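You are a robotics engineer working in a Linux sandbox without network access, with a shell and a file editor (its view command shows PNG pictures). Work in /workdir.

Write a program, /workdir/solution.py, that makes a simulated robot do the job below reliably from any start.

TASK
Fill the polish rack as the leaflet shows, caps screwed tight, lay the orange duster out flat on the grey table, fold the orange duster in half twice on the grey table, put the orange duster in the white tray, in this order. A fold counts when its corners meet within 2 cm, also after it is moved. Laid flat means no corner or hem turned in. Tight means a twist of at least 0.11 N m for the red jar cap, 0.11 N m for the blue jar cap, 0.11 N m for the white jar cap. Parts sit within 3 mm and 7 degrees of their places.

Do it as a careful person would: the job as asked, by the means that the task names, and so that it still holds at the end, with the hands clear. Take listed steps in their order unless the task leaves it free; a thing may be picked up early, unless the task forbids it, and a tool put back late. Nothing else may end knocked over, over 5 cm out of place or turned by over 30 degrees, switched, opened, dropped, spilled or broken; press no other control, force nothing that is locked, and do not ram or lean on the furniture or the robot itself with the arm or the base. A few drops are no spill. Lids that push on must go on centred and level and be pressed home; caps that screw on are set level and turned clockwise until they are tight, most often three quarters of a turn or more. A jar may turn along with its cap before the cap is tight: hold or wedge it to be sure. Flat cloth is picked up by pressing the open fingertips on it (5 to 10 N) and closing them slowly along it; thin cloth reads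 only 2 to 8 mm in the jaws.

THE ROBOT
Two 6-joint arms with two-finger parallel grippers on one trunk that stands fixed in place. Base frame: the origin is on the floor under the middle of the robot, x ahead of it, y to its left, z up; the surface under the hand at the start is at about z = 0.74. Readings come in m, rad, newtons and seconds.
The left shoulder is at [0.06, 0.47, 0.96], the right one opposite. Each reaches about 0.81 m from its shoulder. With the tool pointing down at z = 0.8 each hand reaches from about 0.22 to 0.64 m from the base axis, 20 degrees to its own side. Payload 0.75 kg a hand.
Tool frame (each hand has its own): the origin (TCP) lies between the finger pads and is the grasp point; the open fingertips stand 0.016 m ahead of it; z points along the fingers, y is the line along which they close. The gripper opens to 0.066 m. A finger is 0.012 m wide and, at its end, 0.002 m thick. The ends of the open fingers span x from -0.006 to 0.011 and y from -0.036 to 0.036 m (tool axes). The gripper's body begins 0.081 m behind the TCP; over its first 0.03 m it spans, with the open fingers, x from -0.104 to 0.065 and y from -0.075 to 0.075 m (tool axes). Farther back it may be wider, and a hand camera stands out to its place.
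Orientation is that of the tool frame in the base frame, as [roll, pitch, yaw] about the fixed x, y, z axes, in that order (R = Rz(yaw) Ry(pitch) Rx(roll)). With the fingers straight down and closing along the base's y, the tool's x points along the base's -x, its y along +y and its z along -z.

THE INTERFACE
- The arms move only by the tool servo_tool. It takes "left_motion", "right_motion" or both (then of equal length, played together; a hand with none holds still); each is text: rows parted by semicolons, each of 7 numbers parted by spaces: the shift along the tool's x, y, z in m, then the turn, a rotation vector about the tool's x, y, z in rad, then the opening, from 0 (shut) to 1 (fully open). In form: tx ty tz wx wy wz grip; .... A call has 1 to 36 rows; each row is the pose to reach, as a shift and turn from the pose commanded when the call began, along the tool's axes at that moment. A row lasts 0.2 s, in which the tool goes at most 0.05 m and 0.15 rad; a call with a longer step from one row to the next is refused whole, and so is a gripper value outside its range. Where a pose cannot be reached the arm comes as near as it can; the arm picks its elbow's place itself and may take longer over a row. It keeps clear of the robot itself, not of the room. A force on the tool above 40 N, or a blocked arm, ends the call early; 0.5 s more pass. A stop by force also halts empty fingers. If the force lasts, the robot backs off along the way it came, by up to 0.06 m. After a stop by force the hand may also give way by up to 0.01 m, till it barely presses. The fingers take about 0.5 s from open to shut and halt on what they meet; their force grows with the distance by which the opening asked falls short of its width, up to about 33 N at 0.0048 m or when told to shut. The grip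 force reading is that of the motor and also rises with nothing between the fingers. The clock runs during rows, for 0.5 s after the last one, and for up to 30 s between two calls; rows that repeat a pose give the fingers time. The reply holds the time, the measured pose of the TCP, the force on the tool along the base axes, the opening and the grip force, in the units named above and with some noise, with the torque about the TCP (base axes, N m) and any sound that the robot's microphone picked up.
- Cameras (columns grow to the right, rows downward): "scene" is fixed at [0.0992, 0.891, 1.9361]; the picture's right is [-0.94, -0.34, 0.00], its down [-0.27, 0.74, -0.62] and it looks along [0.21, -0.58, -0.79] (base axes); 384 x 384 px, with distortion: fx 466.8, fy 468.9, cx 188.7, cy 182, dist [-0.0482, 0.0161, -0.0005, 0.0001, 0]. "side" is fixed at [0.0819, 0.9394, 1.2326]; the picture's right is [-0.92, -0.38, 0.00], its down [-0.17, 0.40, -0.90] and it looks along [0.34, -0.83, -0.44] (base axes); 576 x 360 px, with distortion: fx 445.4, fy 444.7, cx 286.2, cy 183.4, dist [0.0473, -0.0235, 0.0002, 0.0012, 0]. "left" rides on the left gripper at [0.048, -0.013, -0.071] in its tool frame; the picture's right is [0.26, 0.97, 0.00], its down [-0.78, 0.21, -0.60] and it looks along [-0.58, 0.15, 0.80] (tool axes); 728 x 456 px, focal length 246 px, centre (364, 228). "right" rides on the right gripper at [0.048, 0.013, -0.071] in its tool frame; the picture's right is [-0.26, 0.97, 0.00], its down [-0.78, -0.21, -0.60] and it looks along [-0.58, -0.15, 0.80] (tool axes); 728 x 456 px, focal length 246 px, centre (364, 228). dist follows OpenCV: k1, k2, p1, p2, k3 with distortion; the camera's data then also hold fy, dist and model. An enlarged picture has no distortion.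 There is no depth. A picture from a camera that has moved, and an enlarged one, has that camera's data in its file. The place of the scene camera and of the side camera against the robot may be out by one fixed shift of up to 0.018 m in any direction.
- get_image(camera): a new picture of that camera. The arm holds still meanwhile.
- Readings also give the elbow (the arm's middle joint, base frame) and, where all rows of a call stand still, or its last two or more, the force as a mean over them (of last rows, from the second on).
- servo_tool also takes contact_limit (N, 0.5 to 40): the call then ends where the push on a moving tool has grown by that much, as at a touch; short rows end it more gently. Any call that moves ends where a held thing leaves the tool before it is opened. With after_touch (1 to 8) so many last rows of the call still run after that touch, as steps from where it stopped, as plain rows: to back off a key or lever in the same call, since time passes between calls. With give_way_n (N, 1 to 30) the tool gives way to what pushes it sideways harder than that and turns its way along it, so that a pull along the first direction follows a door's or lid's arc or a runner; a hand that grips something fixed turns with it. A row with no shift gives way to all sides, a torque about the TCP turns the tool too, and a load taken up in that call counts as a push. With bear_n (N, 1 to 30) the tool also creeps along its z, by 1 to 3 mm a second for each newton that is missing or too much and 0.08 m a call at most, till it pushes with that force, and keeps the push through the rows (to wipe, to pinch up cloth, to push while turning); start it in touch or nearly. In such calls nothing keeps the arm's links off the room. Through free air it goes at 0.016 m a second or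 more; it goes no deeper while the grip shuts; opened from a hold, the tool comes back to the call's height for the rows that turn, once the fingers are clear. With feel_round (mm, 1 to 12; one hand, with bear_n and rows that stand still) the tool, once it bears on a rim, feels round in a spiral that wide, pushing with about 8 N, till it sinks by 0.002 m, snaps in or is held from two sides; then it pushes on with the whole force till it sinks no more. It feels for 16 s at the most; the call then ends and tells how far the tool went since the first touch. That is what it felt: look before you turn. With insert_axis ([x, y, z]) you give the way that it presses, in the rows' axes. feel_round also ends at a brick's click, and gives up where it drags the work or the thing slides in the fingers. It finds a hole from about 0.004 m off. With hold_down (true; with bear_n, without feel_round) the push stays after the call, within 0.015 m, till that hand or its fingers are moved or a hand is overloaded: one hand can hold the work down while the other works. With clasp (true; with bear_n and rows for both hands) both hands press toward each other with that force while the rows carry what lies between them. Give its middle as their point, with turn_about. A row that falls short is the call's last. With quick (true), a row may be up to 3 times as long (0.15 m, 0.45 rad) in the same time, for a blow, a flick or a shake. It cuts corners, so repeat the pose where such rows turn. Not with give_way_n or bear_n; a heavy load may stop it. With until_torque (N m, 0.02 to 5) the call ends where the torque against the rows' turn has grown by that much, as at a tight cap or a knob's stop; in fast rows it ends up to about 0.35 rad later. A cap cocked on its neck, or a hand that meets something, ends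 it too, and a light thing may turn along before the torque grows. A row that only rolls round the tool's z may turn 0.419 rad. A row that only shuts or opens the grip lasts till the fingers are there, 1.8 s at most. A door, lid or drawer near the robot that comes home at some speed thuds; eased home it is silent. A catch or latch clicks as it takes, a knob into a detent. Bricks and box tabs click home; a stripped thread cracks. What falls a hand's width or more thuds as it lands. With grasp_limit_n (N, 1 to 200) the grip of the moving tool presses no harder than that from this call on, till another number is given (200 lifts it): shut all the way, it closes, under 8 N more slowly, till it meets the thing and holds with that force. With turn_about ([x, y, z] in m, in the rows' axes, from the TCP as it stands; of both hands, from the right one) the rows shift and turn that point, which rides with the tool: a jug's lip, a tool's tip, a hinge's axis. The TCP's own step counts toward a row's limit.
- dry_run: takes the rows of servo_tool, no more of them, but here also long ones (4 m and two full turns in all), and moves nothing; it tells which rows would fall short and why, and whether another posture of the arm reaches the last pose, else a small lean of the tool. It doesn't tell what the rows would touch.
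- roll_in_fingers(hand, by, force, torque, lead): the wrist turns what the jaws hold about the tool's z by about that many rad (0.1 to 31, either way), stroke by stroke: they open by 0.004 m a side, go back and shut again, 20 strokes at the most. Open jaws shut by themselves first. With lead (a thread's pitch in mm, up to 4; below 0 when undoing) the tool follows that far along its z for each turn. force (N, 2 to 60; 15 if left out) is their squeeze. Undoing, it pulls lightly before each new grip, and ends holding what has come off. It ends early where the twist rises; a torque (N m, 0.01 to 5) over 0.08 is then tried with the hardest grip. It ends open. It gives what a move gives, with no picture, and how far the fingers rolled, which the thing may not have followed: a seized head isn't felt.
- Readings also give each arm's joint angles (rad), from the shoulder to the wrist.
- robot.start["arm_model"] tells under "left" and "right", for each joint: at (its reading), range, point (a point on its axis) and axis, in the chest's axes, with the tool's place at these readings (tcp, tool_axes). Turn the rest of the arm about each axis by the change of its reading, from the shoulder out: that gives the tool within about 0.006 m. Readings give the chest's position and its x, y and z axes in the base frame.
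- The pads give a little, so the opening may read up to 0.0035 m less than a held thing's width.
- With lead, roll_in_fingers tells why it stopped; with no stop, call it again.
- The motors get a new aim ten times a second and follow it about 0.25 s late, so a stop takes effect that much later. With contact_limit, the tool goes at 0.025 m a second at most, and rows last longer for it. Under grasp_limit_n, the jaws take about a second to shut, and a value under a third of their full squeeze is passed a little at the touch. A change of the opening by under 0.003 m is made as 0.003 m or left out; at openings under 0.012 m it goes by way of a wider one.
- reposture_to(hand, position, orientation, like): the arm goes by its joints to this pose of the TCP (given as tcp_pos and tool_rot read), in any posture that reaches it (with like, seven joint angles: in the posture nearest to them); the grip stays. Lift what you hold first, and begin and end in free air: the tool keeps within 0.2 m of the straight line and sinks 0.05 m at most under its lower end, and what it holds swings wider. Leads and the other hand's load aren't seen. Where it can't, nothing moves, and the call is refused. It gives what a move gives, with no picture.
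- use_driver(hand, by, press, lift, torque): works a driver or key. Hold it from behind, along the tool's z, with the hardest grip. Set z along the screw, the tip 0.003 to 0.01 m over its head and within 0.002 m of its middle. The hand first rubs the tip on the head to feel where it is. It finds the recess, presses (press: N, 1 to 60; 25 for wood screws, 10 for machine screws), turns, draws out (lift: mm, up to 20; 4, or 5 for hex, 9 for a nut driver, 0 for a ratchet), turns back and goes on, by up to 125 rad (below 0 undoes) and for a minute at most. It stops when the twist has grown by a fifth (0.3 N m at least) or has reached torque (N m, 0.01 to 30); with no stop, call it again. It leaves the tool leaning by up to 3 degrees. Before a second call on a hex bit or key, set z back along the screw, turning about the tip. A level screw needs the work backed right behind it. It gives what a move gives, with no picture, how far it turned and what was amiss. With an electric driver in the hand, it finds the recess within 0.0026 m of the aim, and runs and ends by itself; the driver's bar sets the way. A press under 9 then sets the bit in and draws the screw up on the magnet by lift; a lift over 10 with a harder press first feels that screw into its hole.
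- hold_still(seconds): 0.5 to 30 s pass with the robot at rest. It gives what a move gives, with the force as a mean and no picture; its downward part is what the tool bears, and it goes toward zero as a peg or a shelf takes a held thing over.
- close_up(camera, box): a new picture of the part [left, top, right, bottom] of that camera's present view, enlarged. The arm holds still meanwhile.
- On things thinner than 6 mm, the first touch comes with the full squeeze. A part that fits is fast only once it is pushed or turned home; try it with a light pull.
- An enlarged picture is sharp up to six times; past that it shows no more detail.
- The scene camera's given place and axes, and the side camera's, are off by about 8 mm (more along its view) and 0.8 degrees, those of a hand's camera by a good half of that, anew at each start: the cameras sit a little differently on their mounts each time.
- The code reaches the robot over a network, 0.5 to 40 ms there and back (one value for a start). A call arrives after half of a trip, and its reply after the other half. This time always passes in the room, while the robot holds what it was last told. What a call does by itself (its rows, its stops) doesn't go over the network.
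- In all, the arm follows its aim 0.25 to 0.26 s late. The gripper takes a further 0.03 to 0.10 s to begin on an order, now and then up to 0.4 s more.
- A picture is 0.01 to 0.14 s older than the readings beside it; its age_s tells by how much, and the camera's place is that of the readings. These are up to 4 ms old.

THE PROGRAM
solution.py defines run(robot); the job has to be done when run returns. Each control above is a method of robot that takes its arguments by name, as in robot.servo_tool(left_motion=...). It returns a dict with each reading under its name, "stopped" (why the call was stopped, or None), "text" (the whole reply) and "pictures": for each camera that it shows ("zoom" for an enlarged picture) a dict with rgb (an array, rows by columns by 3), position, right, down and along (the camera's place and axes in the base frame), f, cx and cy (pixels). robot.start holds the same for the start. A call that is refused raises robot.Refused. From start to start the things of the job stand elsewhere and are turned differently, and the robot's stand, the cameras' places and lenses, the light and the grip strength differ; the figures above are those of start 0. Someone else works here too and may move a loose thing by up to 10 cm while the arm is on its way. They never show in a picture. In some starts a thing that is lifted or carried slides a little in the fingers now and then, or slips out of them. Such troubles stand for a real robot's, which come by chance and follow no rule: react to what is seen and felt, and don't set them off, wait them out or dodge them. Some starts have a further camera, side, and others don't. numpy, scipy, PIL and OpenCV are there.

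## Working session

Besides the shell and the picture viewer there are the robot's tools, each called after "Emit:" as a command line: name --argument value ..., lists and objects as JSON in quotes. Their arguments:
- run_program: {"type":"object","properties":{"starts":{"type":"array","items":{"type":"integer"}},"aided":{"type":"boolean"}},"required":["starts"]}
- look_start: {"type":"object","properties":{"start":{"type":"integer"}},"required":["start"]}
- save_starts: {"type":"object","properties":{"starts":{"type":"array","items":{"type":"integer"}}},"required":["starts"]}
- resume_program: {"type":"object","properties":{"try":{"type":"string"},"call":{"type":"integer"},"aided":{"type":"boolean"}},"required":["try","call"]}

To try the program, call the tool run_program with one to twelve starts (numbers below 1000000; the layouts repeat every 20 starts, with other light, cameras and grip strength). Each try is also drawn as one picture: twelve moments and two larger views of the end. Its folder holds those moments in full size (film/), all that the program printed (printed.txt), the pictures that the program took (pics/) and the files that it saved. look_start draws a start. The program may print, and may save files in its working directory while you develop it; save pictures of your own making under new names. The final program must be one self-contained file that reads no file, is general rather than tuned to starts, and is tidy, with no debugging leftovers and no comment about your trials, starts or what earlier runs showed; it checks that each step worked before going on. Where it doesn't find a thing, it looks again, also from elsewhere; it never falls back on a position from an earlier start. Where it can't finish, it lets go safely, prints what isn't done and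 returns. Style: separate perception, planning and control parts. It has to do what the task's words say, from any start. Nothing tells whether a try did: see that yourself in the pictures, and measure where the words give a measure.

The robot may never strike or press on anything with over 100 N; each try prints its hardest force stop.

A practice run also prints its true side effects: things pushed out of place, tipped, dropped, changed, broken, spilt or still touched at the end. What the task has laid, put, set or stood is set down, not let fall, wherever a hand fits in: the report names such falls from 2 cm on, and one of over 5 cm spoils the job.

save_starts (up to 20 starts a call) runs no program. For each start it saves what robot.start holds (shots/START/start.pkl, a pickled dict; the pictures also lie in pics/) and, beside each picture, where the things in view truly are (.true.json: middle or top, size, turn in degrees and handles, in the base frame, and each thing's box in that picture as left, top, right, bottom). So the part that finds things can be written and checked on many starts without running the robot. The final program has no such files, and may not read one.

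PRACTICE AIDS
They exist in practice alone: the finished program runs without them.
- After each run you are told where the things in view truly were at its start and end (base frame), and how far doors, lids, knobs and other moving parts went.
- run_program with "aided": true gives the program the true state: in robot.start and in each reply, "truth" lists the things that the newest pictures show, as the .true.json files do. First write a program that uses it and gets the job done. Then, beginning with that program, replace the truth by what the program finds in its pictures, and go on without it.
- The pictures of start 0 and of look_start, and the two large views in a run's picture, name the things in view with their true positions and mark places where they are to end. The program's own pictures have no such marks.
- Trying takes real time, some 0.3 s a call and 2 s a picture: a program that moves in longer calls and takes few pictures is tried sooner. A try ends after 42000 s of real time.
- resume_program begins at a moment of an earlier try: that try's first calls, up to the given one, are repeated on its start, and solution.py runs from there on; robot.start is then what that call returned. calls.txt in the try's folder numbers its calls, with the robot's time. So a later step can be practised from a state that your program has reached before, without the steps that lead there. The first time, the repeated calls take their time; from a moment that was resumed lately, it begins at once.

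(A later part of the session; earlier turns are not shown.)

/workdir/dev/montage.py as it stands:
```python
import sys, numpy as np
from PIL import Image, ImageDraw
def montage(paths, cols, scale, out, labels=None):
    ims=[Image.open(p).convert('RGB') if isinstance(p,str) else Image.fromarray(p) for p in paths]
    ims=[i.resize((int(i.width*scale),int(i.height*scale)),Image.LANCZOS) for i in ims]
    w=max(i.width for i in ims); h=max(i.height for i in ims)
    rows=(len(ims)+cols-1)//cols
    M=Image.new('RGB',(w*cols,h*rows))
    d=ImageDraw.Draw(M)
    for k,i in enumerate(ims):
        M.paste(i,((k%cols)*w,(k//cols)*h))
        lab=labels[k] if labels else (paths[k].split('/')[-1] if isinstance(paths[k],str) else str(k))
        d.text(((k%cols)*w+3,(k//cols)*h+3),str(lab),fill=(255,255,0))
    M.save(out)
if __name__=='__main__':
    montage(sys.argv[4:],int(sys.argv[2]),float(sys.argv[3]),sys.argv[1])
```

View /workdir/view/m.png

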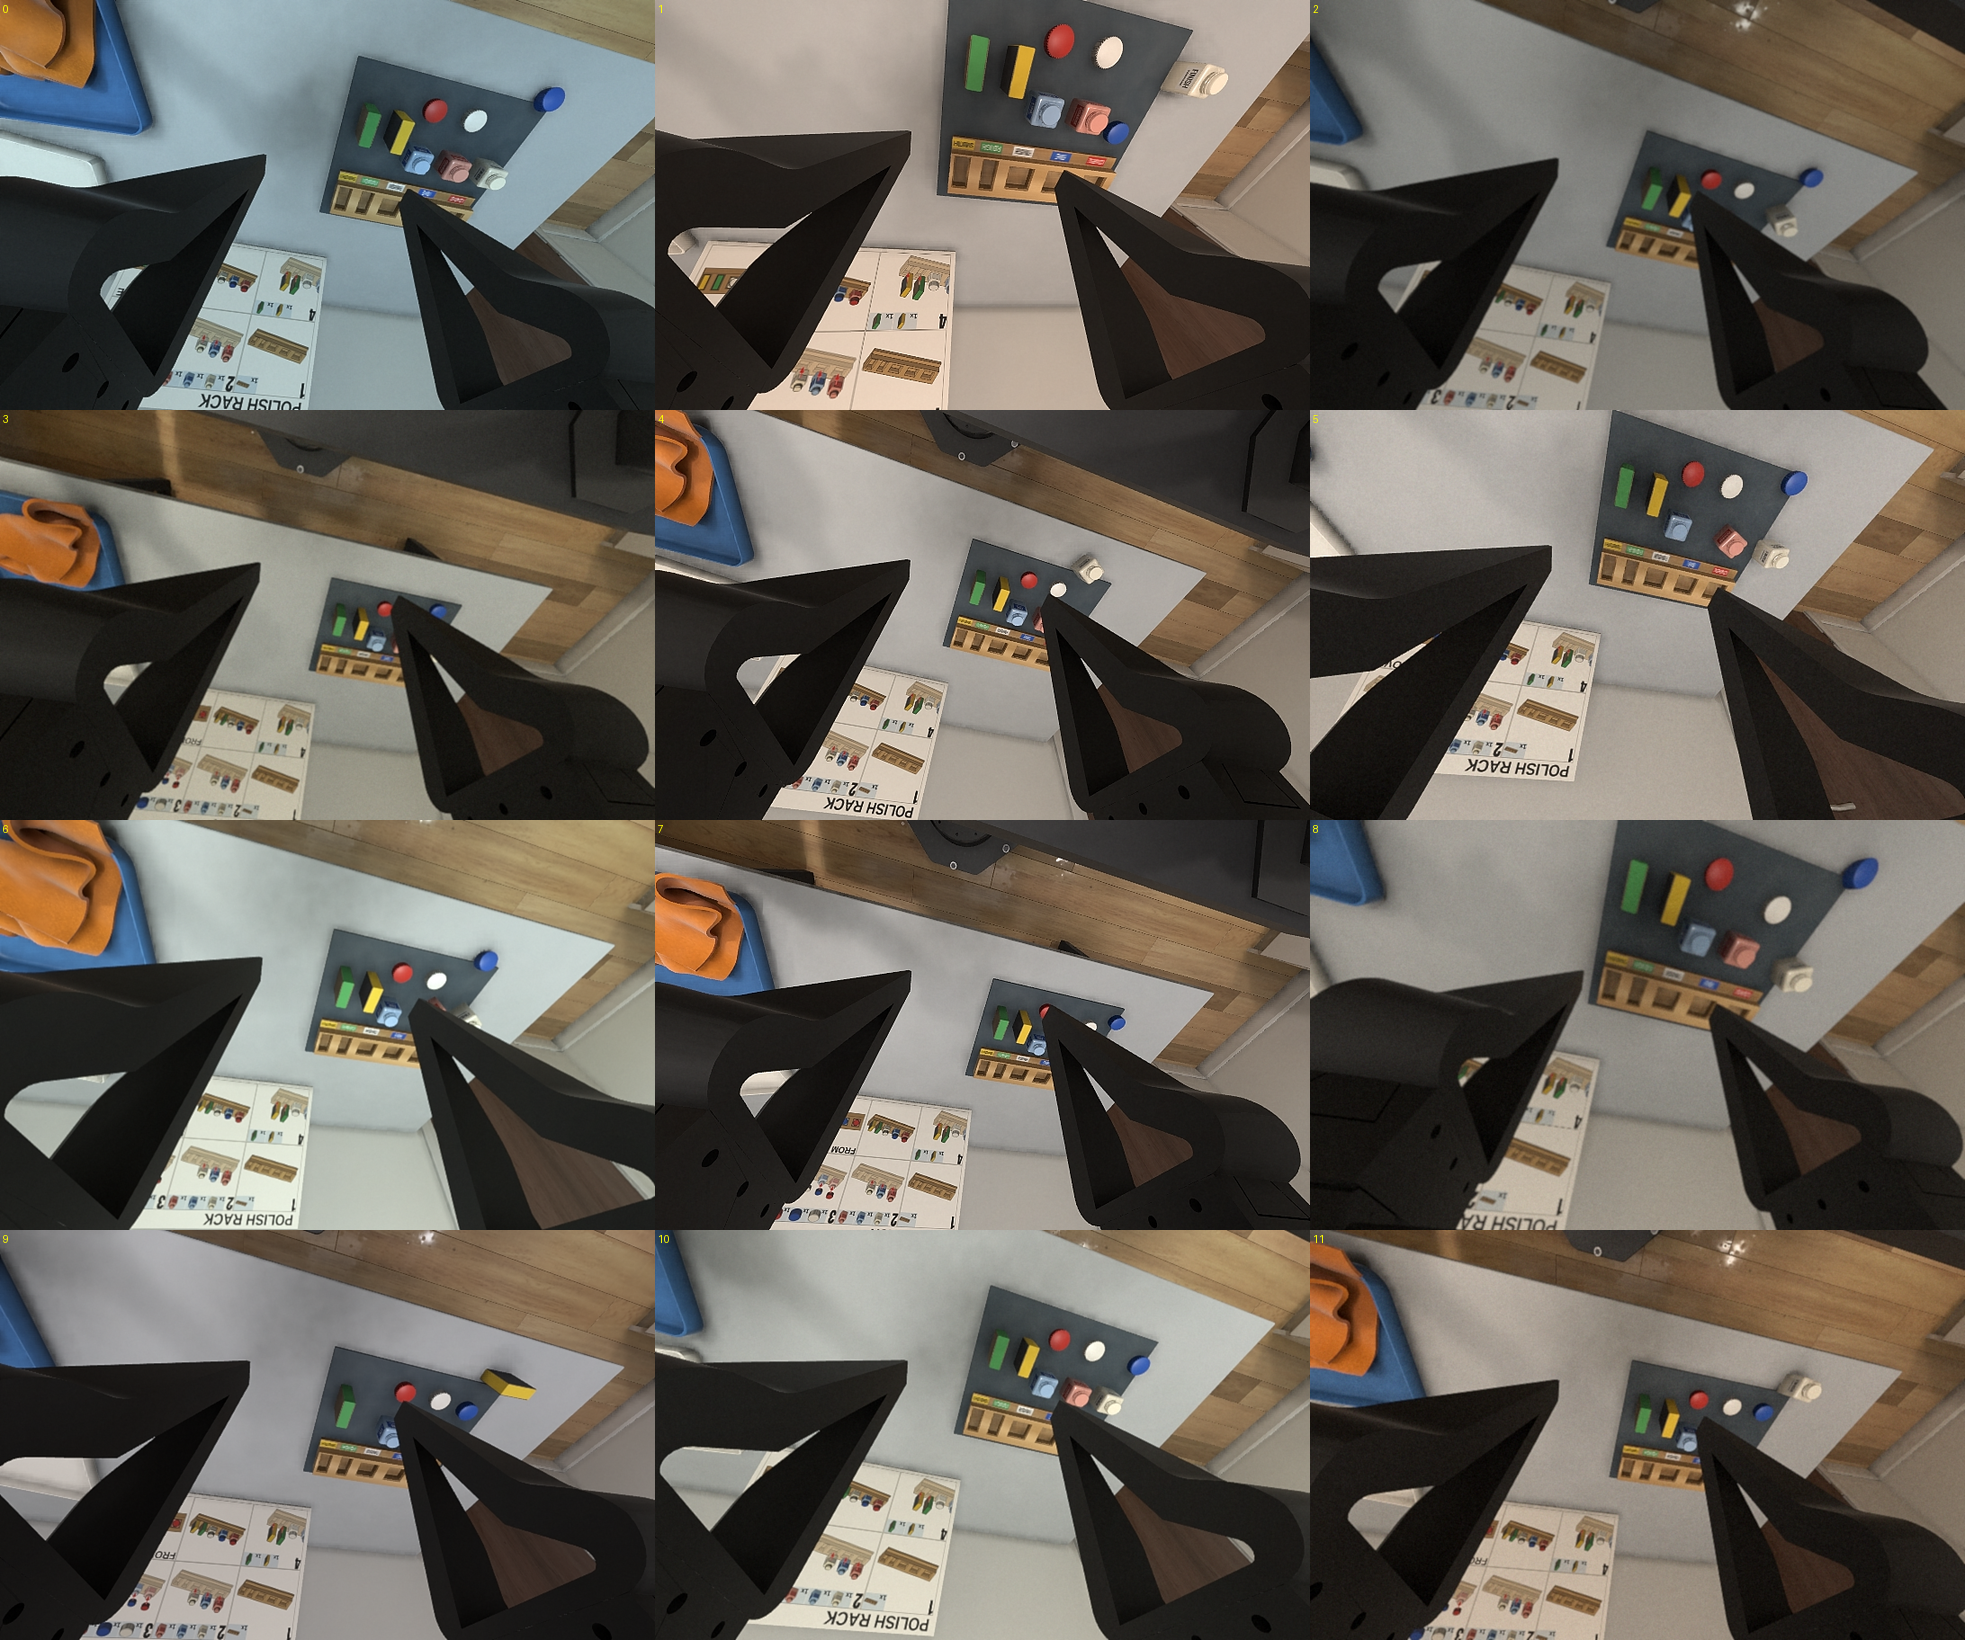

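View /workdir/view/m2.png

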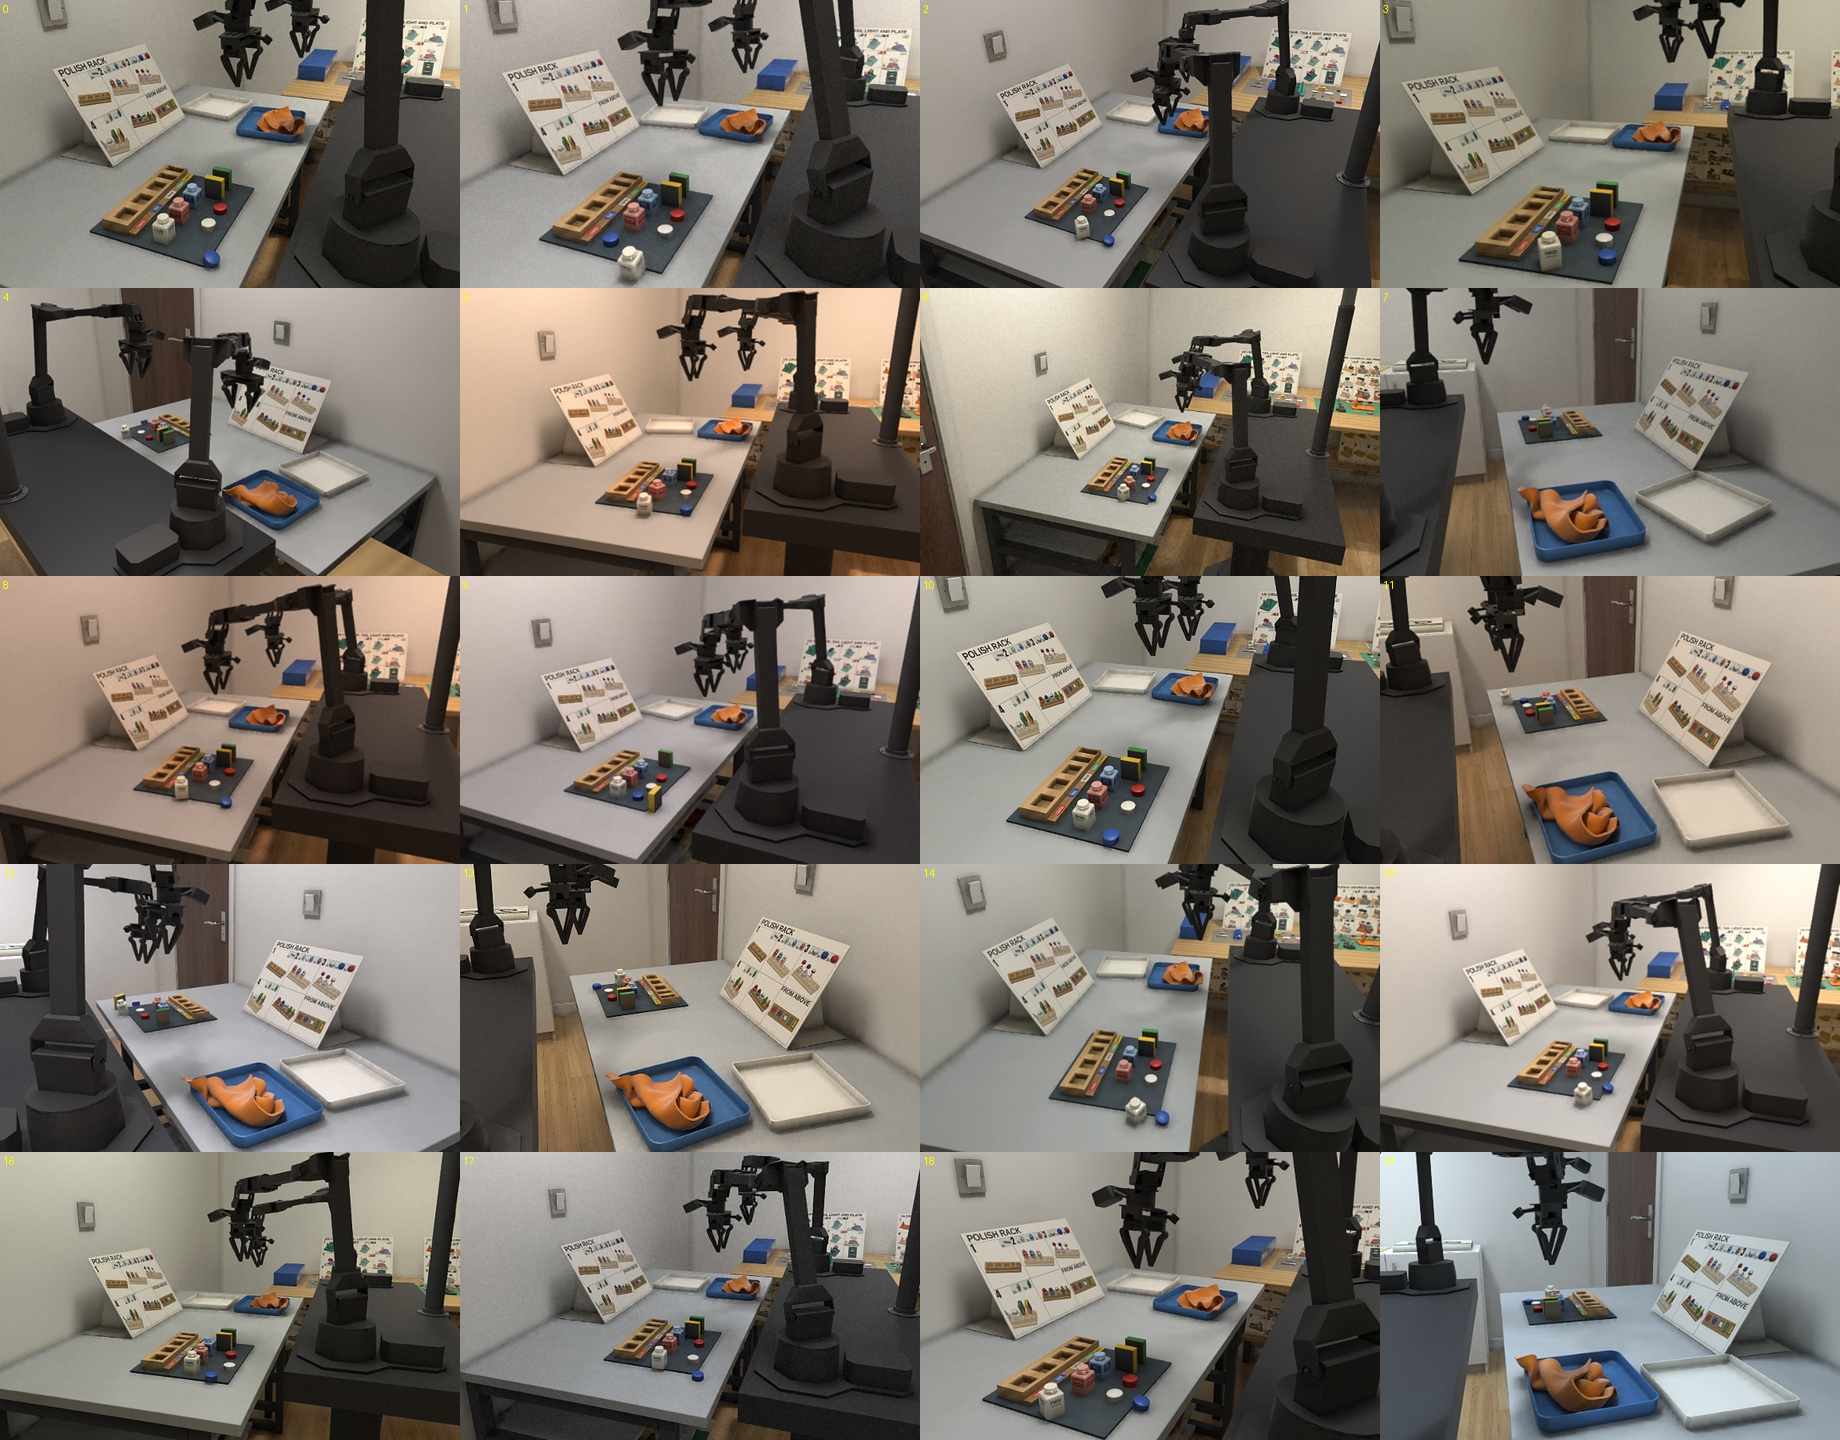

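```bash
cd /workdir; cat > solution.py <<'EOF'
import numpy as np, time, os
from scipy.spatial.transform import Rotation as Rot
def run(robot):
    print(os.getcwd(), [m for m in dir(robot) if not m.startswith('_')])
    t=time.time()
    r=robot.close_up(camera='side', box=[60,55,240,205])
    print(r['text'], {k:(v if k!='rgb' else v.shape) for k,v in r['pictures']['zoom'].items()}, time.time()-t)
    t=time.time()
    r=robot.close_up(camera='side', box=[100,190,310,345])
    print(time.time()-t)
    r=robot.close_up(camera='right', box=[380,280,600,456])
    r=robot.close_up(camera='left', box=[350,50,640,270])
    print({k:(v if k!='rgb' else v.shape) for k,v in r['pictures']['zoom'].items()})
    t=time.time()
    r=robot.servo_tool(left_motion='0 0.04 0 0 0 0 1; 0 0.08 0 0 0 0 1; 0 0.12 0 0 0 0 1; 0 0.16 0 0 0 0 1')
    print(r['text'], list(r.keys()), list(r['pictures'].keys()), time.time()-t)
    t=time.time()
    r=robot.get_image(camera='left')
    print(r['text'], list(r.keys()), list(r['pictures'].keys()), time.time()-t)
    t=time.time()
    r=robot.close_up(camera='left', box=[0,0,728,456])
    print({k:(v if k!='rgb' else v.shape) for k,v in r['pictures']['zoom'].items()}, time.time()-t)
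    r=robot.close_up(camera='scene', box=[0,0,384,384])
    print({k:(v if k!='rgb' else v.shape) for k,v in r['pictures']['zoom'].items()}, time.time()-t)
    r=robot.dry_run(left_motion='0 0 0.2 0 0 0 1; -0.4 0 0.2 0 0 0 1')
    print(r)
    r=robot.hold_still(seconds=0.5)
    print(r)
EOF
```

```text
(no output)
```

Emit:
run_program --starts '[0]'

```text
start 0: the program ran to its end; ended at 2 s after 10 calls; force stops 0; side effects: none; picture: runs/002_start0/film.png
truly, at the start (base frame, m): coarse compound jar middle [0.435, 0.398, 0.773], turned -90.0 degrees; fine compound jar middle [0.435, 0.336, 0.773], turned -90.0 degrees; finish compound jar middle [0.435, 0.46, 0.773], turned -90.0 degrees; rough sanding block middle [0.4, 0.243, 0.774], turned -90.0 degrees; smooth sanding block middle [0.4, 0.289, 0.774], turned -90.0 degrees; red jar cap middle [0.365, 0.336, 0.753], turned 90.0 degrees; blue jar cap middle [0.318, 0.485, 0.752], turned -142.0 degrees; white jar cap middle [0.365, 0.398, 0.753], turned 90.0 degrees; orange duster middle [0.37, -0.2, 0.764], its own corners [[0.382, -0.18, 0.747], [0.447, -0.255, 0.75], [0.416, -0.161, 0.789], [0.269, -0.097, 0.782]], 31% lying open; grey table top [0.598, 0.045, 0.74], turned -90.0 degrees; linen tray top [0.657, -0.304, 0.744], turned -96.0 degrees; hard rubber board middle [0.46, 0.355, 0.743], turned -90.0 degrees; blue dish middle [0.398, -0.204, 0.755], turned -86.0 degrees; beech polish rack middle [0.53, 0.355, 0.759], turned -90.0 degrees
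truly, at the end (base frame, m): coarse compound jar middle [0.435, 0.398, 0.773], turned -90.0 degrees; fine compound jar middle [0.435, 0.336, 0.773], turned -90.0 degrees; finish compound jar middle [0.435, 0.46, 0.773], turned -90.0 degrees; rough sanding block middle [0.4, 0.243, 0.774], turned -90.0 degrees; smooth sanding block middle [0.4, 0.289, 0.774], turned -90.0 degrees; red jar cap middle [0.365, 0.336, 0.753], turned 90.0 degrees; blue jar cap middle [0.318, 0.485, 0.752], turned -142.0 degrees; white jar cap middle [0.365, 0.398, 0.753], turned 90.0 degrees; orange duster middle [0.37, -0.2, 0.764], its own corners [[0.382, -0.18, 0.747], [0.447, -0.255, 0.75], [0.416, -0.161, 0.789], [0.269, -0.097, 0.782]], 31% lying open; grey table top [0.598, 0.045, 0.74], turned -90.0 degrees; linen tray top [0.657, -0.304, 0.744], turned -96.0 degrees; hard rubber board middle [0.46, 0.355, 0.743], turned -90.0 degrees; beech polish rack middle [0.53, 0.355, 0.759], turned -90.0 degrees; blue dish middle [0.398, -0.204, 0.755], turned -86.0 degrees
down': array([0.7906, 0.1979, 0.5795]), 'along': array([ 0.5571,  0.1603, -0.8148]), 'f': 246.2, 'cx': 364.0, 'cy': 228.0, 'age_s': 0.031, 'rgb': (456, 728, 3)} 0.4347968101501465
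{'position': array([0.0992, 0.891 , 1.9361]), 'right': array([-0.9414, -0.3372,  0.    ]), 'down': array([-0.2659,  0.7422, -0.6152]), 'along': array([ 0.2075, -0.5792, -0.7884]), 'f': 459.4, 'cx': 188.6, 'cy': 181.7, 'age_s': 0.09, 'rgb': (384, 384, 3)} 0.6744143962860107
{'stopped': None, 'text': 'left hand would fall short: row 2 (row 2: joint 2 at its end (1 is at the shoulder); short by 0.122 m and 0.0 rad; no clear posture reaches the last pose from here)', 'left hand would fall short': 'row 2 (row 2: joint 2 at its end (1 is at the shoulder); short by 0.122 m and 0.0 rad; no clear posture reaches the last pose from here)', 'pictures': {}}
{'stopped': None, 'text': 'clock: 2.4\nleft_tcp_pos: [0.3722, 0.3506, 1.0202]\nleft_tool_rot: [3.131, -0.026, -3.141]\nleft_ft_force: [8.7, -3.9, 1.6]\nleft_mean force: [8.19, -3.83, 2.17]\nleft_moment: [0.12, 0.2, -0.02]\nleft_opening: 0.066\nleft_grasp_force: 0.1\nleft_joint angles: [0.365, -0.054, 0.0, 1.77, 0.0, 1.457, 0.363]\nleft_elbow: [0.1001, 0.4551, 1.263]\nright_tcp_pos: [0.2821, -0.0664, 1.0457]\nright_tool_rot: [-3.131, -0.005, -3.14]\nright_ft_force: [-0.3, -0.4, -0.3]\nright_mean force: [-0.34, -0.5, -0.41]\nright_moment: [-0.05, -0.07, 0.0]\nright_opening: 0.066\nright_grasp_force: 0.1\nright_joint angles: [1.068, 0.372, 0.0, 1.107, 0.0, 1.676, 1.066]\nright_elbow: [0.139, -0.3261, 1.218]\nchest position: [0.0, 0.0001, 0.96]\nchest axes: [[1.0, 0.0, 0.0], [0.0, 1.0, 0.0], [0.0, 0.0, 1.0]]', 'clock': 2.4, 'left_tcp_pos': [0.3722, 0.3506, 1.0202], 'left_tool_rot': [3.131, -0.026, -3.141], 'left_ft_force': [8.7, -3.9, 1.6], 'left_mean force': [8.19, -3.83, 2.17], 'left_moment': [0.12, 0.2, -0.02], 'left_opening': 0.066, 'left_grasp_force': 0.1, 'left_joint angles': [0.365, -0.054, 0.0, 1.77, 0.0, 1.457, 0.363], 'left_elbow':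 [0.1001, 0.4551, 1.263], 'right_tcp_pos': [0.2821, -0.0664, 1.0457], 'right_tool_rot': [-3.131, -0.005, -3.14], 'right_ft_force': [-0.3, -0.4, -0.3], 'right_mean force': [-0.34, -0.5, -0.41], 'right_moment': [-0.05, -0.07, 0.0], 'right_opening': 0.066, 'right_grasp_force': 0.1, 'right_joint angles': [1.068, 0.372, 0.0, 1.107, 0.0, 1.676, 1.066], 'right_elbow': [0.139, -0.3261, 1.218], 'chest position': [0.0, 0.0001, 0.96], 'chest axes': [[1.0, 0.0, 0.0], [0.0, 1.0, 0.0], [0.0, 0.0, 1.0]], 'pictures': {}}
```

```bash
cd /workdir; ls -R runs; cat runs/002_start0/printed.txt | cut -c1-900; cat runs/002_start0/calls.txt
```

```text
runs:
002_start0

runs/002_start0:
calls.txt
film
film.png
pics
printed.txt
solution.py

runs/002_start0/film:
00_0s.png
01_0s.png
02_0s.png
03_0s.png
04_0s.png
05_0s.png
06_2s.png
07_2s.png
08_2s.png
09_2s.png
10_2s.png
11_2s.png

runs/002_start0/pics:
000_left.json
000_left.png
000_right.json
000_right.png
000_scene.json
000_scene.png
000_side.json
000_side.png
001_zoom.json
001_zoom.png
002_zoom.json
002_zoom.png
003_zoom.json
003_zoom.png
004_zoom.json
004_zoom.png
006_left.json
006_left.png
007_zoom.json
007_zoom.png
008_zoom.json
008_zoom.png
/workdir/runs/002_start0 ['Refused', 'start']
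2.39 times; it has an f, cx and cy of its own {'position': array([0.0819, 0.9394, 1.2326]), 'right': array([-0.9235, -0.3835,  0.    ]), 'down': array([-0.1676,  0.4035, -0.8995]), 'along': array([ 0.345 , -0.8307, -0.4369]), 'f': 1066.1, 'cx': 611.3, 'cy': 306.5, 'age_s': 0.059, 'rgb': (358, 576, 3)} 0.38753461837768555
0.40834927558898926
{'position': array([0.3237, 0.1788, 1.0943]), 'right': array([-0.2553,  0.9668,  0.0089]), 'down': array([0.7791, 0.2003, 0.5941]), 'along': array([ 0.5727,  0.1586, -0.8043]), 'f': 510.3, 'cx': 92.5, 'cy': 368.9, 'age_s': 0.04, 'rgb': (456, 728, 3)}
clock: 1.4
left_tcp_pos: [0.3725, 0.3488, 1.0204]
left_tool_rot: [3.131, -0.026, 3.14]
left_ft_force: [8.2, -3.1, 1.6]
left_moment: [0.13, 0.24, -0.03]
left_opening: 0.066
left_grasp_force: 0.0
left_joint angles: [0.37, -0.052, 0.0, 1.766, 0.0, 1.457, 0.367]
left_elbow: [0.1011, 0.4541, 1.2629]
right_tcp_pos: [0.2821, -0.0664, 1.0457]
right_tool_rot: [-3.131, -0.005, -3.14]
right_ft_force: [0.4, -0.1, 0.7]
right_moment: [-0.08, -0.03, -0.02]
right_opening: 0.066
right_grasp_force: 0.0
right_joint angles: [1.068, 0.372, 0.0, 1.107, 0.0, 1.676, 1.066]
right_elbow: [0.139, -0.3261, 1.218]
left joints allow a turn about the tool's z of: [3.316, -2.618]
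chest position: [0.0, 0.0001, 0.96]
chest axes: [[1.0, 0.0, 0.0], [0.0, 1.0, 0.0], [0.0, 0.0, 1.0]] ['stopped', 'text', 'clock', 'left_tcp_pos', 'left_tool_rot', 'left_ft_force', 'left_moment', 'left_opening', 'left_grasp_force', 'left_joint angles', 'left_elbow', 'right_tcp_pos', 'right_tool_rot', 'right_ft_force', 'right_moment', 'right_opening', 'right_grasp_force', 'right_joint angles', 'right_elbow', "left joints allow a turn about the tool's z of", 'chest position', 'chest axes', 'pictures'] [] 0.808516263961792
taken ['stopped', 'text', 'taken', 'pictures'] ['left'] 0.442551851272583
{'position': array([0.3254, 0.3362, 1.0928]), 'right': array([-0.2541,  0.967 ,  0.0165]), 'down': array([0.7906, 0.1979, 0.5795]), 'along': array([ 0.5571,  0.1603, -0.8148]), 'f': 246.2, 'cx': 364.0, 'cy': 228.0, 'age_s': 0.031, 'rgb': (456, 728, 3)} 0.4347968101501465
{'position': array([0.0992, 0.891 , 1.9361]), 'right': array([-0.9414, -0.3372,  0.    ]), 'down': array([-0.2659,  0.7422, -0.6152]), 'along': array([ 0.2075, -0.5792, -0.7884]), 'f': 459.4, 'cx': 188.6, 'cy': 181.7, 'age_s': 0.09, 'rgb': (384, 384, 3)} 0.6744143962860107
{'stopped': None, 'text': 'left hand would fall short: row 2 (row 2: joint 2 at its end (1 is at the shoulder); short by 0.122 m and 0.0 rad; no clear posture reaches the last pose from here)', 'left hand would fall short': 'row 2 (row 2: joint 2 at its end (1 is at the shoulder); short by 0.122 m and 0.0 rad; no clear posture reaches the last pose from here)', 'pictures': {}}
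{'stopped': None, 'text': 'clock: 2.4\nleft_tcp_pos: [0.3722, 0.3506, 1.0202]\nleft_tool_rot: [3.131, -0.026, -3.141]\nleft_ft_force: [8.7, -3.9, 1.6]\nleft_mean force: [8.19, -3.83, 2.17]\nleft_moment: [0.12, 0.2, -0.02]\nleft_opening: 0.066\nleft_grasp_force: 0.1\nleft_joint angles: [0.365, -0.054, 0.0, 1.77, 0.0, 1.457, 0.363]\nleft_elbow: [0.1001, 0.4551, 1.263]\nright_tcp_pos: [0.2821, -0.0664, 1.0457]\nright_tool_rot: [-3.131, -0.005, -3.14]\nright_ft_force: [-0.3, -0.4, -0.3]\nright_mean force: [-0.34, -0.5, -0.41]\nright_moment: [-0.05, -0.07, 0.0]\nright_opening: 0.066\nright_grasp_force: 0.1\nright_joint angles: [1.068, 0.372, 0.0, 1.107, 0.0, 1.676, 1.066]\nright_elbow: [0.139, -0.3261, 1.218]\nchest position: [0.0, 0.0001, 0.96]\nchest axes: [[1.0, 0.0, 0.0], [0.0, 1.0, 0.0], [0.0, 0.0, 1.0]]', 'clock': 2.4, 'left_tcp_pos': [0.3722, 0.3506, 1.0202], 'left_tool_rot': [3.131, -
1 0.0 s close_up
2 0.1 s close_up
3 0.1 s close_up
4 0.1 s close_up
5 1.4 s servo_tool
6 1.4 s get_image
7 1.4 s close_up
8 1.4 s close_up
9 1.4 s dry_run
10 2.4 s hold_still
```

```bash
cd /workdir; python3 dev/montage.py view/m.png 2 1.3 runs/002_start0/pics/00[1-4]_zoom.png
```

```text
(no output)
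```

View /workdir/view/m.png

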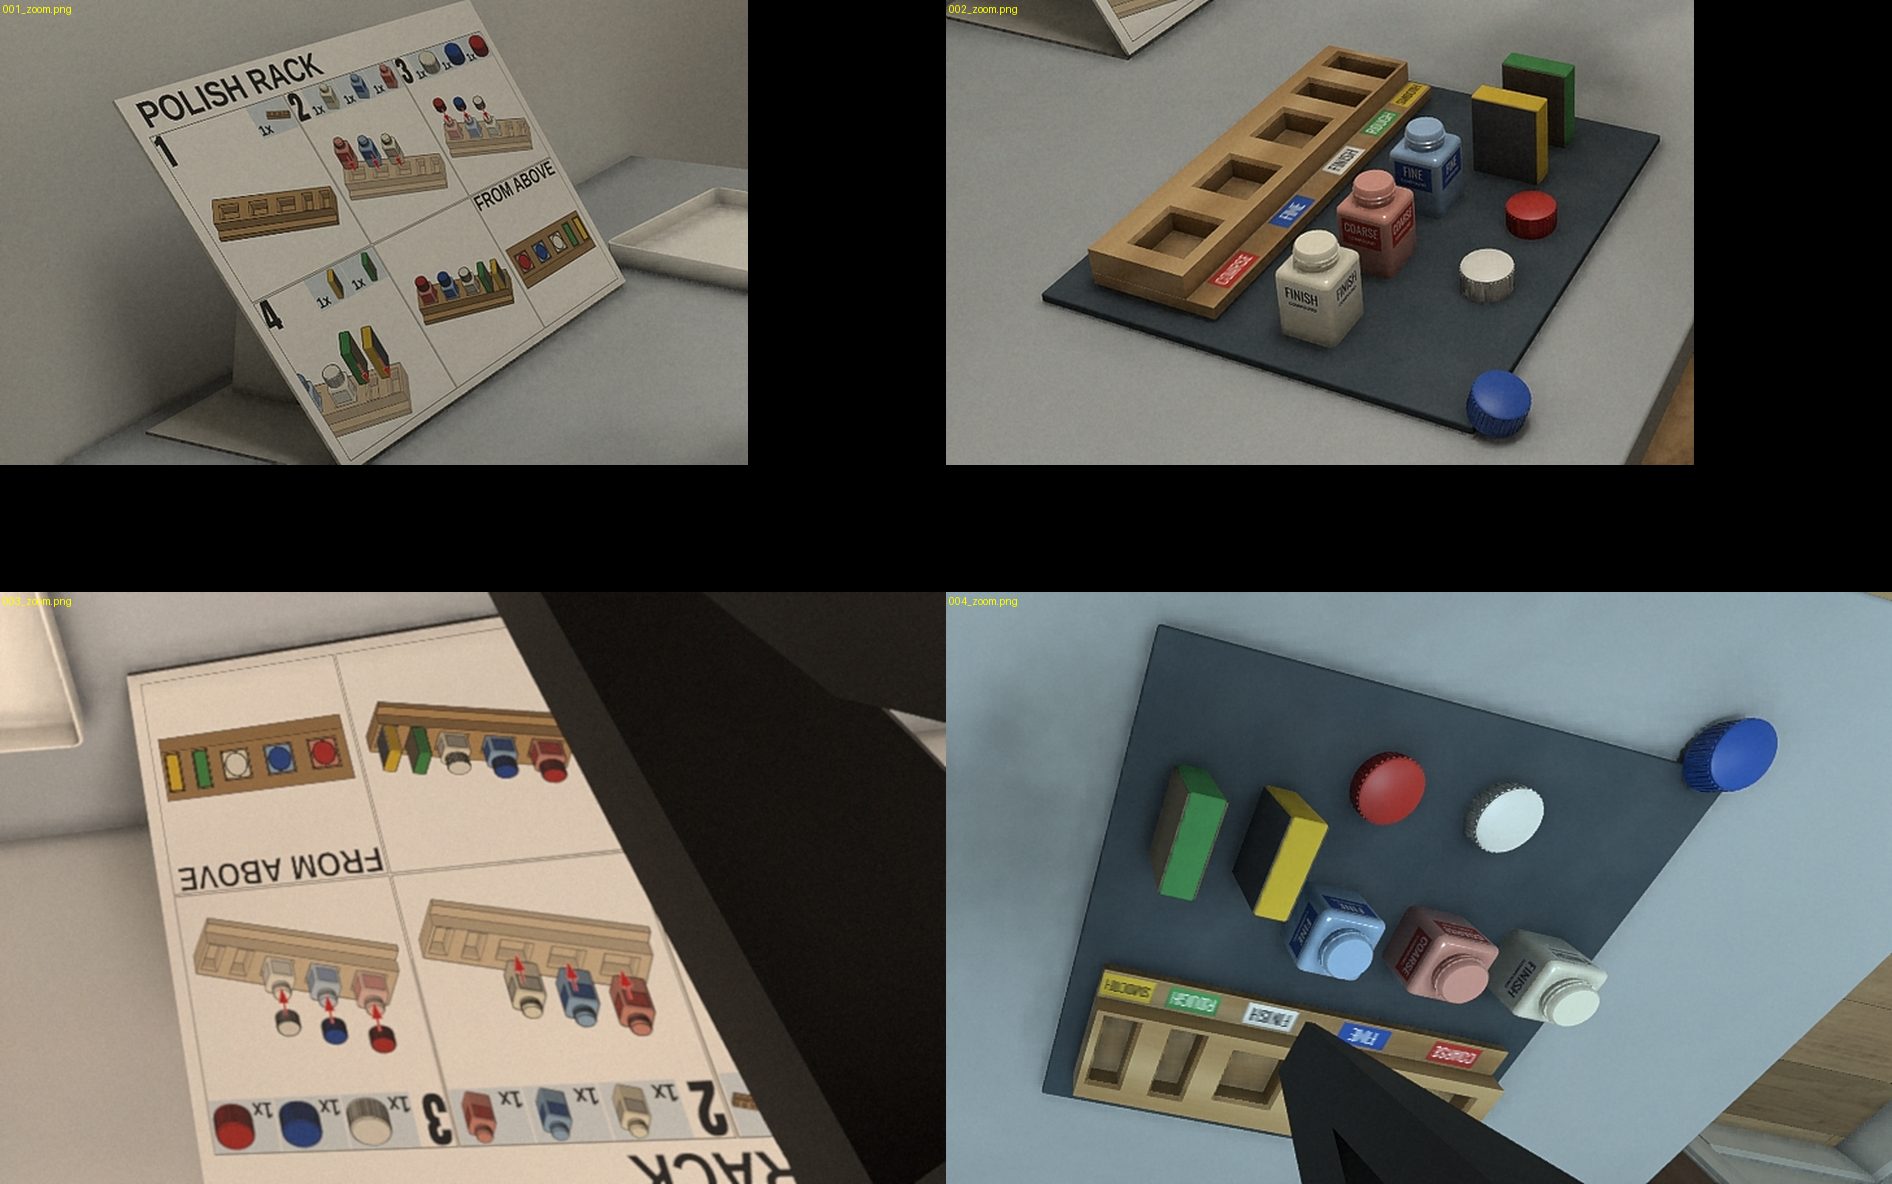

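Emit:
look_start --start 12

```text
clock: 0.0
left_tcp_pos: [0.3395, 0.0997, 0.989]
left_tool_rot: [3.131, -0.009, 3.142]
left_ft_force: [-0.5, 0.5, 0.4]
left_moment: [-0.01, -0.01, 0.02]
left_opening: 0.0661
left_grasp_force: 0.1
left_joint angles: [0.923, 0.386, 0.0, 1.274, 0.002, 1.496, 0.923]
left_elbow: [0.1611, 0.3361, 1.2162]
right_tcp_pos: [0.3243, -0.1428, 1.0602]
right_tool_rot: [-3.133, -0.007, -3.14]
right_ft_force: [-0.2, 0.5, 0.4]
right_moment: [0.01, 0.01, 0.0]
right_opening: 0.0661
right_grasp_force: 0.1
right_joint angles: [0.892, 0.218, 0.0, 1.285, 0.0, 1.649, 0.89]
right_elbow: [0.1372, -0.3738, 1.2398]
chest position: [0.0, -0.0001, 0.9599]
chest axes: [[1.0, 0.0, 0.0], [0.0, 1.0, 0.0], [0.0, 0.0, 1.0]]
pictures: runs/003_start12/pics/000_scene.png, runs/003_start12/pics/000_right.png, runs/003_start12/pics/000_left.png, runs/003_start12/pics/000_side.png
```

View /workdir/runs/002_start0/film.png

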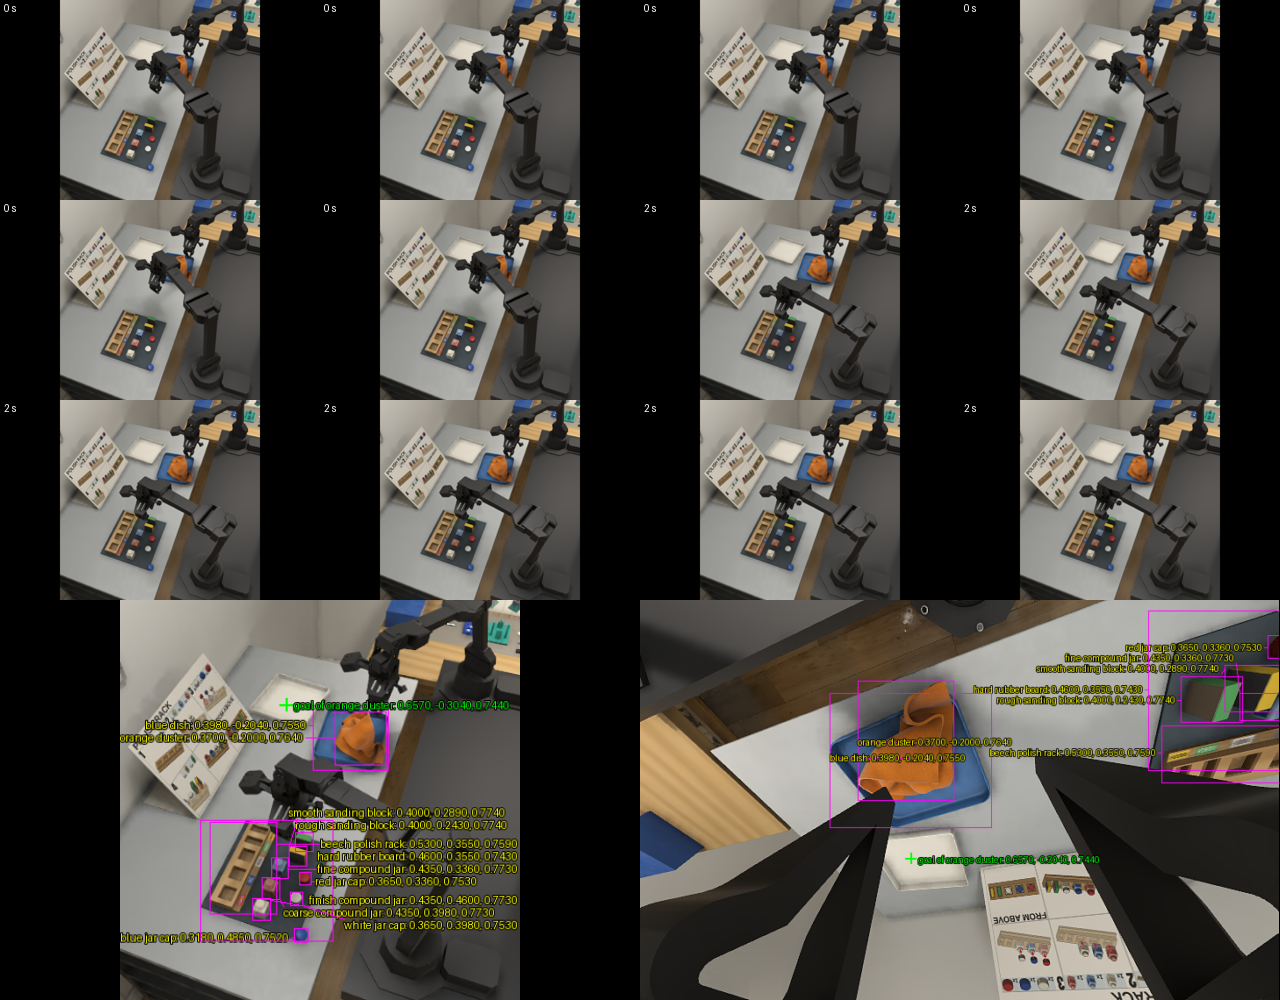

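```bash
cd /workdir; mkdir -p exp; cat > dev/base.py <<'EOF'
import time, pickle
import numpy as np
import cv2
from scipy.spatial.transform import Rotation as Rot

def rot(v): return Rot.from_rotvec(np.asarray(v,float)).as_matrix()
def rvec(R): return Rot.from_matrix(R).as_rotvec()
def pose(R,p):
    T=np.eye(4); T[:3,:3]=R; T[:3,3]=p; return T
def inv(T):
    return pose(T[:3,:3].T,-T[:3,:3].T@T[:3,3])
DOWN=np.diag([-1.,1.,-1.])
def down(yaw=0,lean=0,lean_dir=None):
    """tool down, turned by yaw about z; leaning so the fingers point towards azimuth lean_dir"""
    if lean_dir is None: lean_dir=yaw
    return rot(lean*np.array([np.sin(lean_dir),-np.cos(lean_dir),0]))@rot([0,0,yaw])@DOWN
def between(A,B,s):
    return pose(A[:3,:3]@rot(s*rvec(A[:3,:3].T@B[:3,:3])),A[:3,3]+s*(B[:3,3]-A[:3,3]))
SH={'left':np.array([.06,.47,.96]),'right':np.array([.06,-.47,.96])}
class Bot:
    def __init__(s,robot):
        s.r=robot; s.read={}; s.cmd={}; s.grip={'left':1.,'right':1.}; s.log=[]; s.n=0
        s.take(robot.start)
        for h in s.read:
            s.cmd[h]=s.read[h].copy(); s.grip[h]=min(1,robot.start[h+'_opening']/.066)
    def take(s,r):
        s.last=r
        if 'truth' in r: s.truth=r['truth']
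        for h in ('left','right'):
            if h+'_tcp_pos' in r:
                s.state=r
                s.read[h]=pose(Rot.from_euler('xyz',r[h+'_tool_rot']).as_matrix(),r[h+'_tcp_pos'])
        return r
    def rows(s,paths,grips=None,**kw):
        """paths: hand -> list of poses"""
        grips=grips or {}
        n=len(next(iter(paths.values())))
        for k in range(0,n,36):
            args={}
            for h,P in paths.items():
                g=grips.get(h,s.grip[h]); g=np.broadcast_to(g,(n,))
                I=inv(s.cmd[h]); out=[]
                for T,gg in zip(P[k:k+36],g[k:k+36]):
                    D=I@T
                    out.append(' '.join('%.5f'%x for x in [*D[:3,3],*rvec(D[:3,:3]),gg]))
                args[h+'_motion']=';'.join(out)
            off={h:s.cmd[h][:3,3]-s.read[h][:3,3] for h in paths}
            s.n+=1
            r=s.take(s.r.servo_tool(**args,**kw))
            for h,P in paths.items():
                s.grip[h]=float(np.broadcast_to(grips.get(h,s.grip[h]),(n,))[min(n,k+36)-1])
                s.cmd[h]=P[min(n,k+36)-1].copy()
                if r['stopped'] or 'bear_n' in kw:
                    s.cmd[h]=s.read[h].copy()
            if r['stopped']: break
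        return r
    def go(s,targets,v=.15,w=.5,grips=None,hold=0,**kw):
        n=1
        for h,T in targets.items():
            D=inv(s.cmd[h])@T
            n=max(n,int(np.ceil(np.linalg.norm(D[:3,3])/(v*.2))),int(np.ceil(np.linalg.norm(rvec(D[:3,:3]))/(w*.2))))
        return s.rows({h:[between(s.cmd[h],T,(i+1)/n) for i in range(n)]+[T]*hold for h,T in targets.items()},grips,**kw)
    def to(s,h,T,g=None,**kw):
        return s.go({h:T},grips=None if g is None else {h:g},**kw)
    def fix(s,h,T,n=2,**kw):
        for i in range(n):
            C=pose(T[:3,:3]@s.read[h][:3,:3].T@s.cmd[h][:3,:3],s.cmd[h][:3,3]+T[:3,3]-s.read[h][:3,3])
            s.to(h,C,hold=1,**kw)
    def err(s,h,T=None):
        T=s.cmd[h] if T is None else T
        return np.round((s.read[h][:3,3]-T[:3,3])*1000,1),np.round(np.degrees(rvec(s.read[h][:3,:3]@T[:3,:3].T)),2)
    def pic(s,cam,box=None,tag=''):
        s.n+=1
        if box is None: r=s.take(s.r.get_image(camera=cam)); p=r['pictures'][cam]
        else: r=s.take(s.r.close_up(camera=cam,box=[int(b) for b in box])); p=r['pictures']['zoom']
        s.log.append(dict(n=s.n,cam=cam,tag=tag,pic=p,read={h:T.copy() for h,T in s.read.items()},state={k:v for k,v in s.state.items() if k not in('pictures','text')},truth=r.get('truth')))
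        return p
    def dump(s): pickle.dump(s.log,open('log.pkl','wb'))
    def say(s,h,tag=''):
        r=s.state
        print(tag,'t',r['clock'],h,r[h+'_tcp_pos'],'err',*s.err(h),'F',r[h+'_ft_force'],'M',r[h+'_moment'],'open',r[h+'_opening'],r[h+'_grasp_force'],'stop',r['stopped'],flush=True)
    def thing(s,name):
        t=s.truth
        t=t['things'] if isinstance(t,dict) else t
        return next((x for x in t if x['name']==name),None)
EOF
cat > exp/e1.py <<'EOF'
def run(robot):
    b=Bot(robot)
    print(robot.start.get('truth'))
    t0=time.time()
    h='left'
    mat=np.array(b.thing('hard rubber board')['centre'])
    for dx,dy,z,yaw,lean in [(-.05,0,1.02,0,0),(-.05,0,1.02,0,-.4),(0,0,1.0,0,-.5),(0.05,0,.95,0,-.4),(0.05,0,.95,0,0),(0.05,.08,.92,0,0),(0.05,-.08,.92,0,0),(0.05,0,.92,.8,0),(0.05,0,.92,-.8,0),(0.05,0,.92,-1.5,0),(0.05,0,.92,1.5,0),(0.08,0,.86,0,0),(0.08,0.08,.85,0,0),(0.08,-0.08,.85,0,0),(0.08,-0.08,.85,0,.3),(-.05,0,.85,0,0),(-.1,0.1,.85,0,0),(-.05,0,1.02,0,0)]:
        T=pose(down(yaw,lean),[mat[0]+dx,mat[1]+dy,z])
        b.to(h,T,hold=2); b.say(h,str((dx,dy,z,yaw,lean)))
        b.pic(h)
    print('time',time.time()-t0)
    T=b.cmd[h].copy()
    for ax in range(3):
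      for d in [1,1,1,1,-1,-1,-1,-1,-1,-1,-1,-1,1,1,1,1]:
        T[ax,3]+=d*.001
        b.to(h,T); b.say(h,'step %d %d'%(ax,d))
    for g in (1,.75,.5,.25,0):
        b.to(h,T,g=g,hold=2); b.say(h); b.pic(h,tag='grip')
    b.dump()
    print('time',time.time()-t0)
EOF
cat dev/base.py exp/e1.py > solution.py
```

```text
(no output)
```

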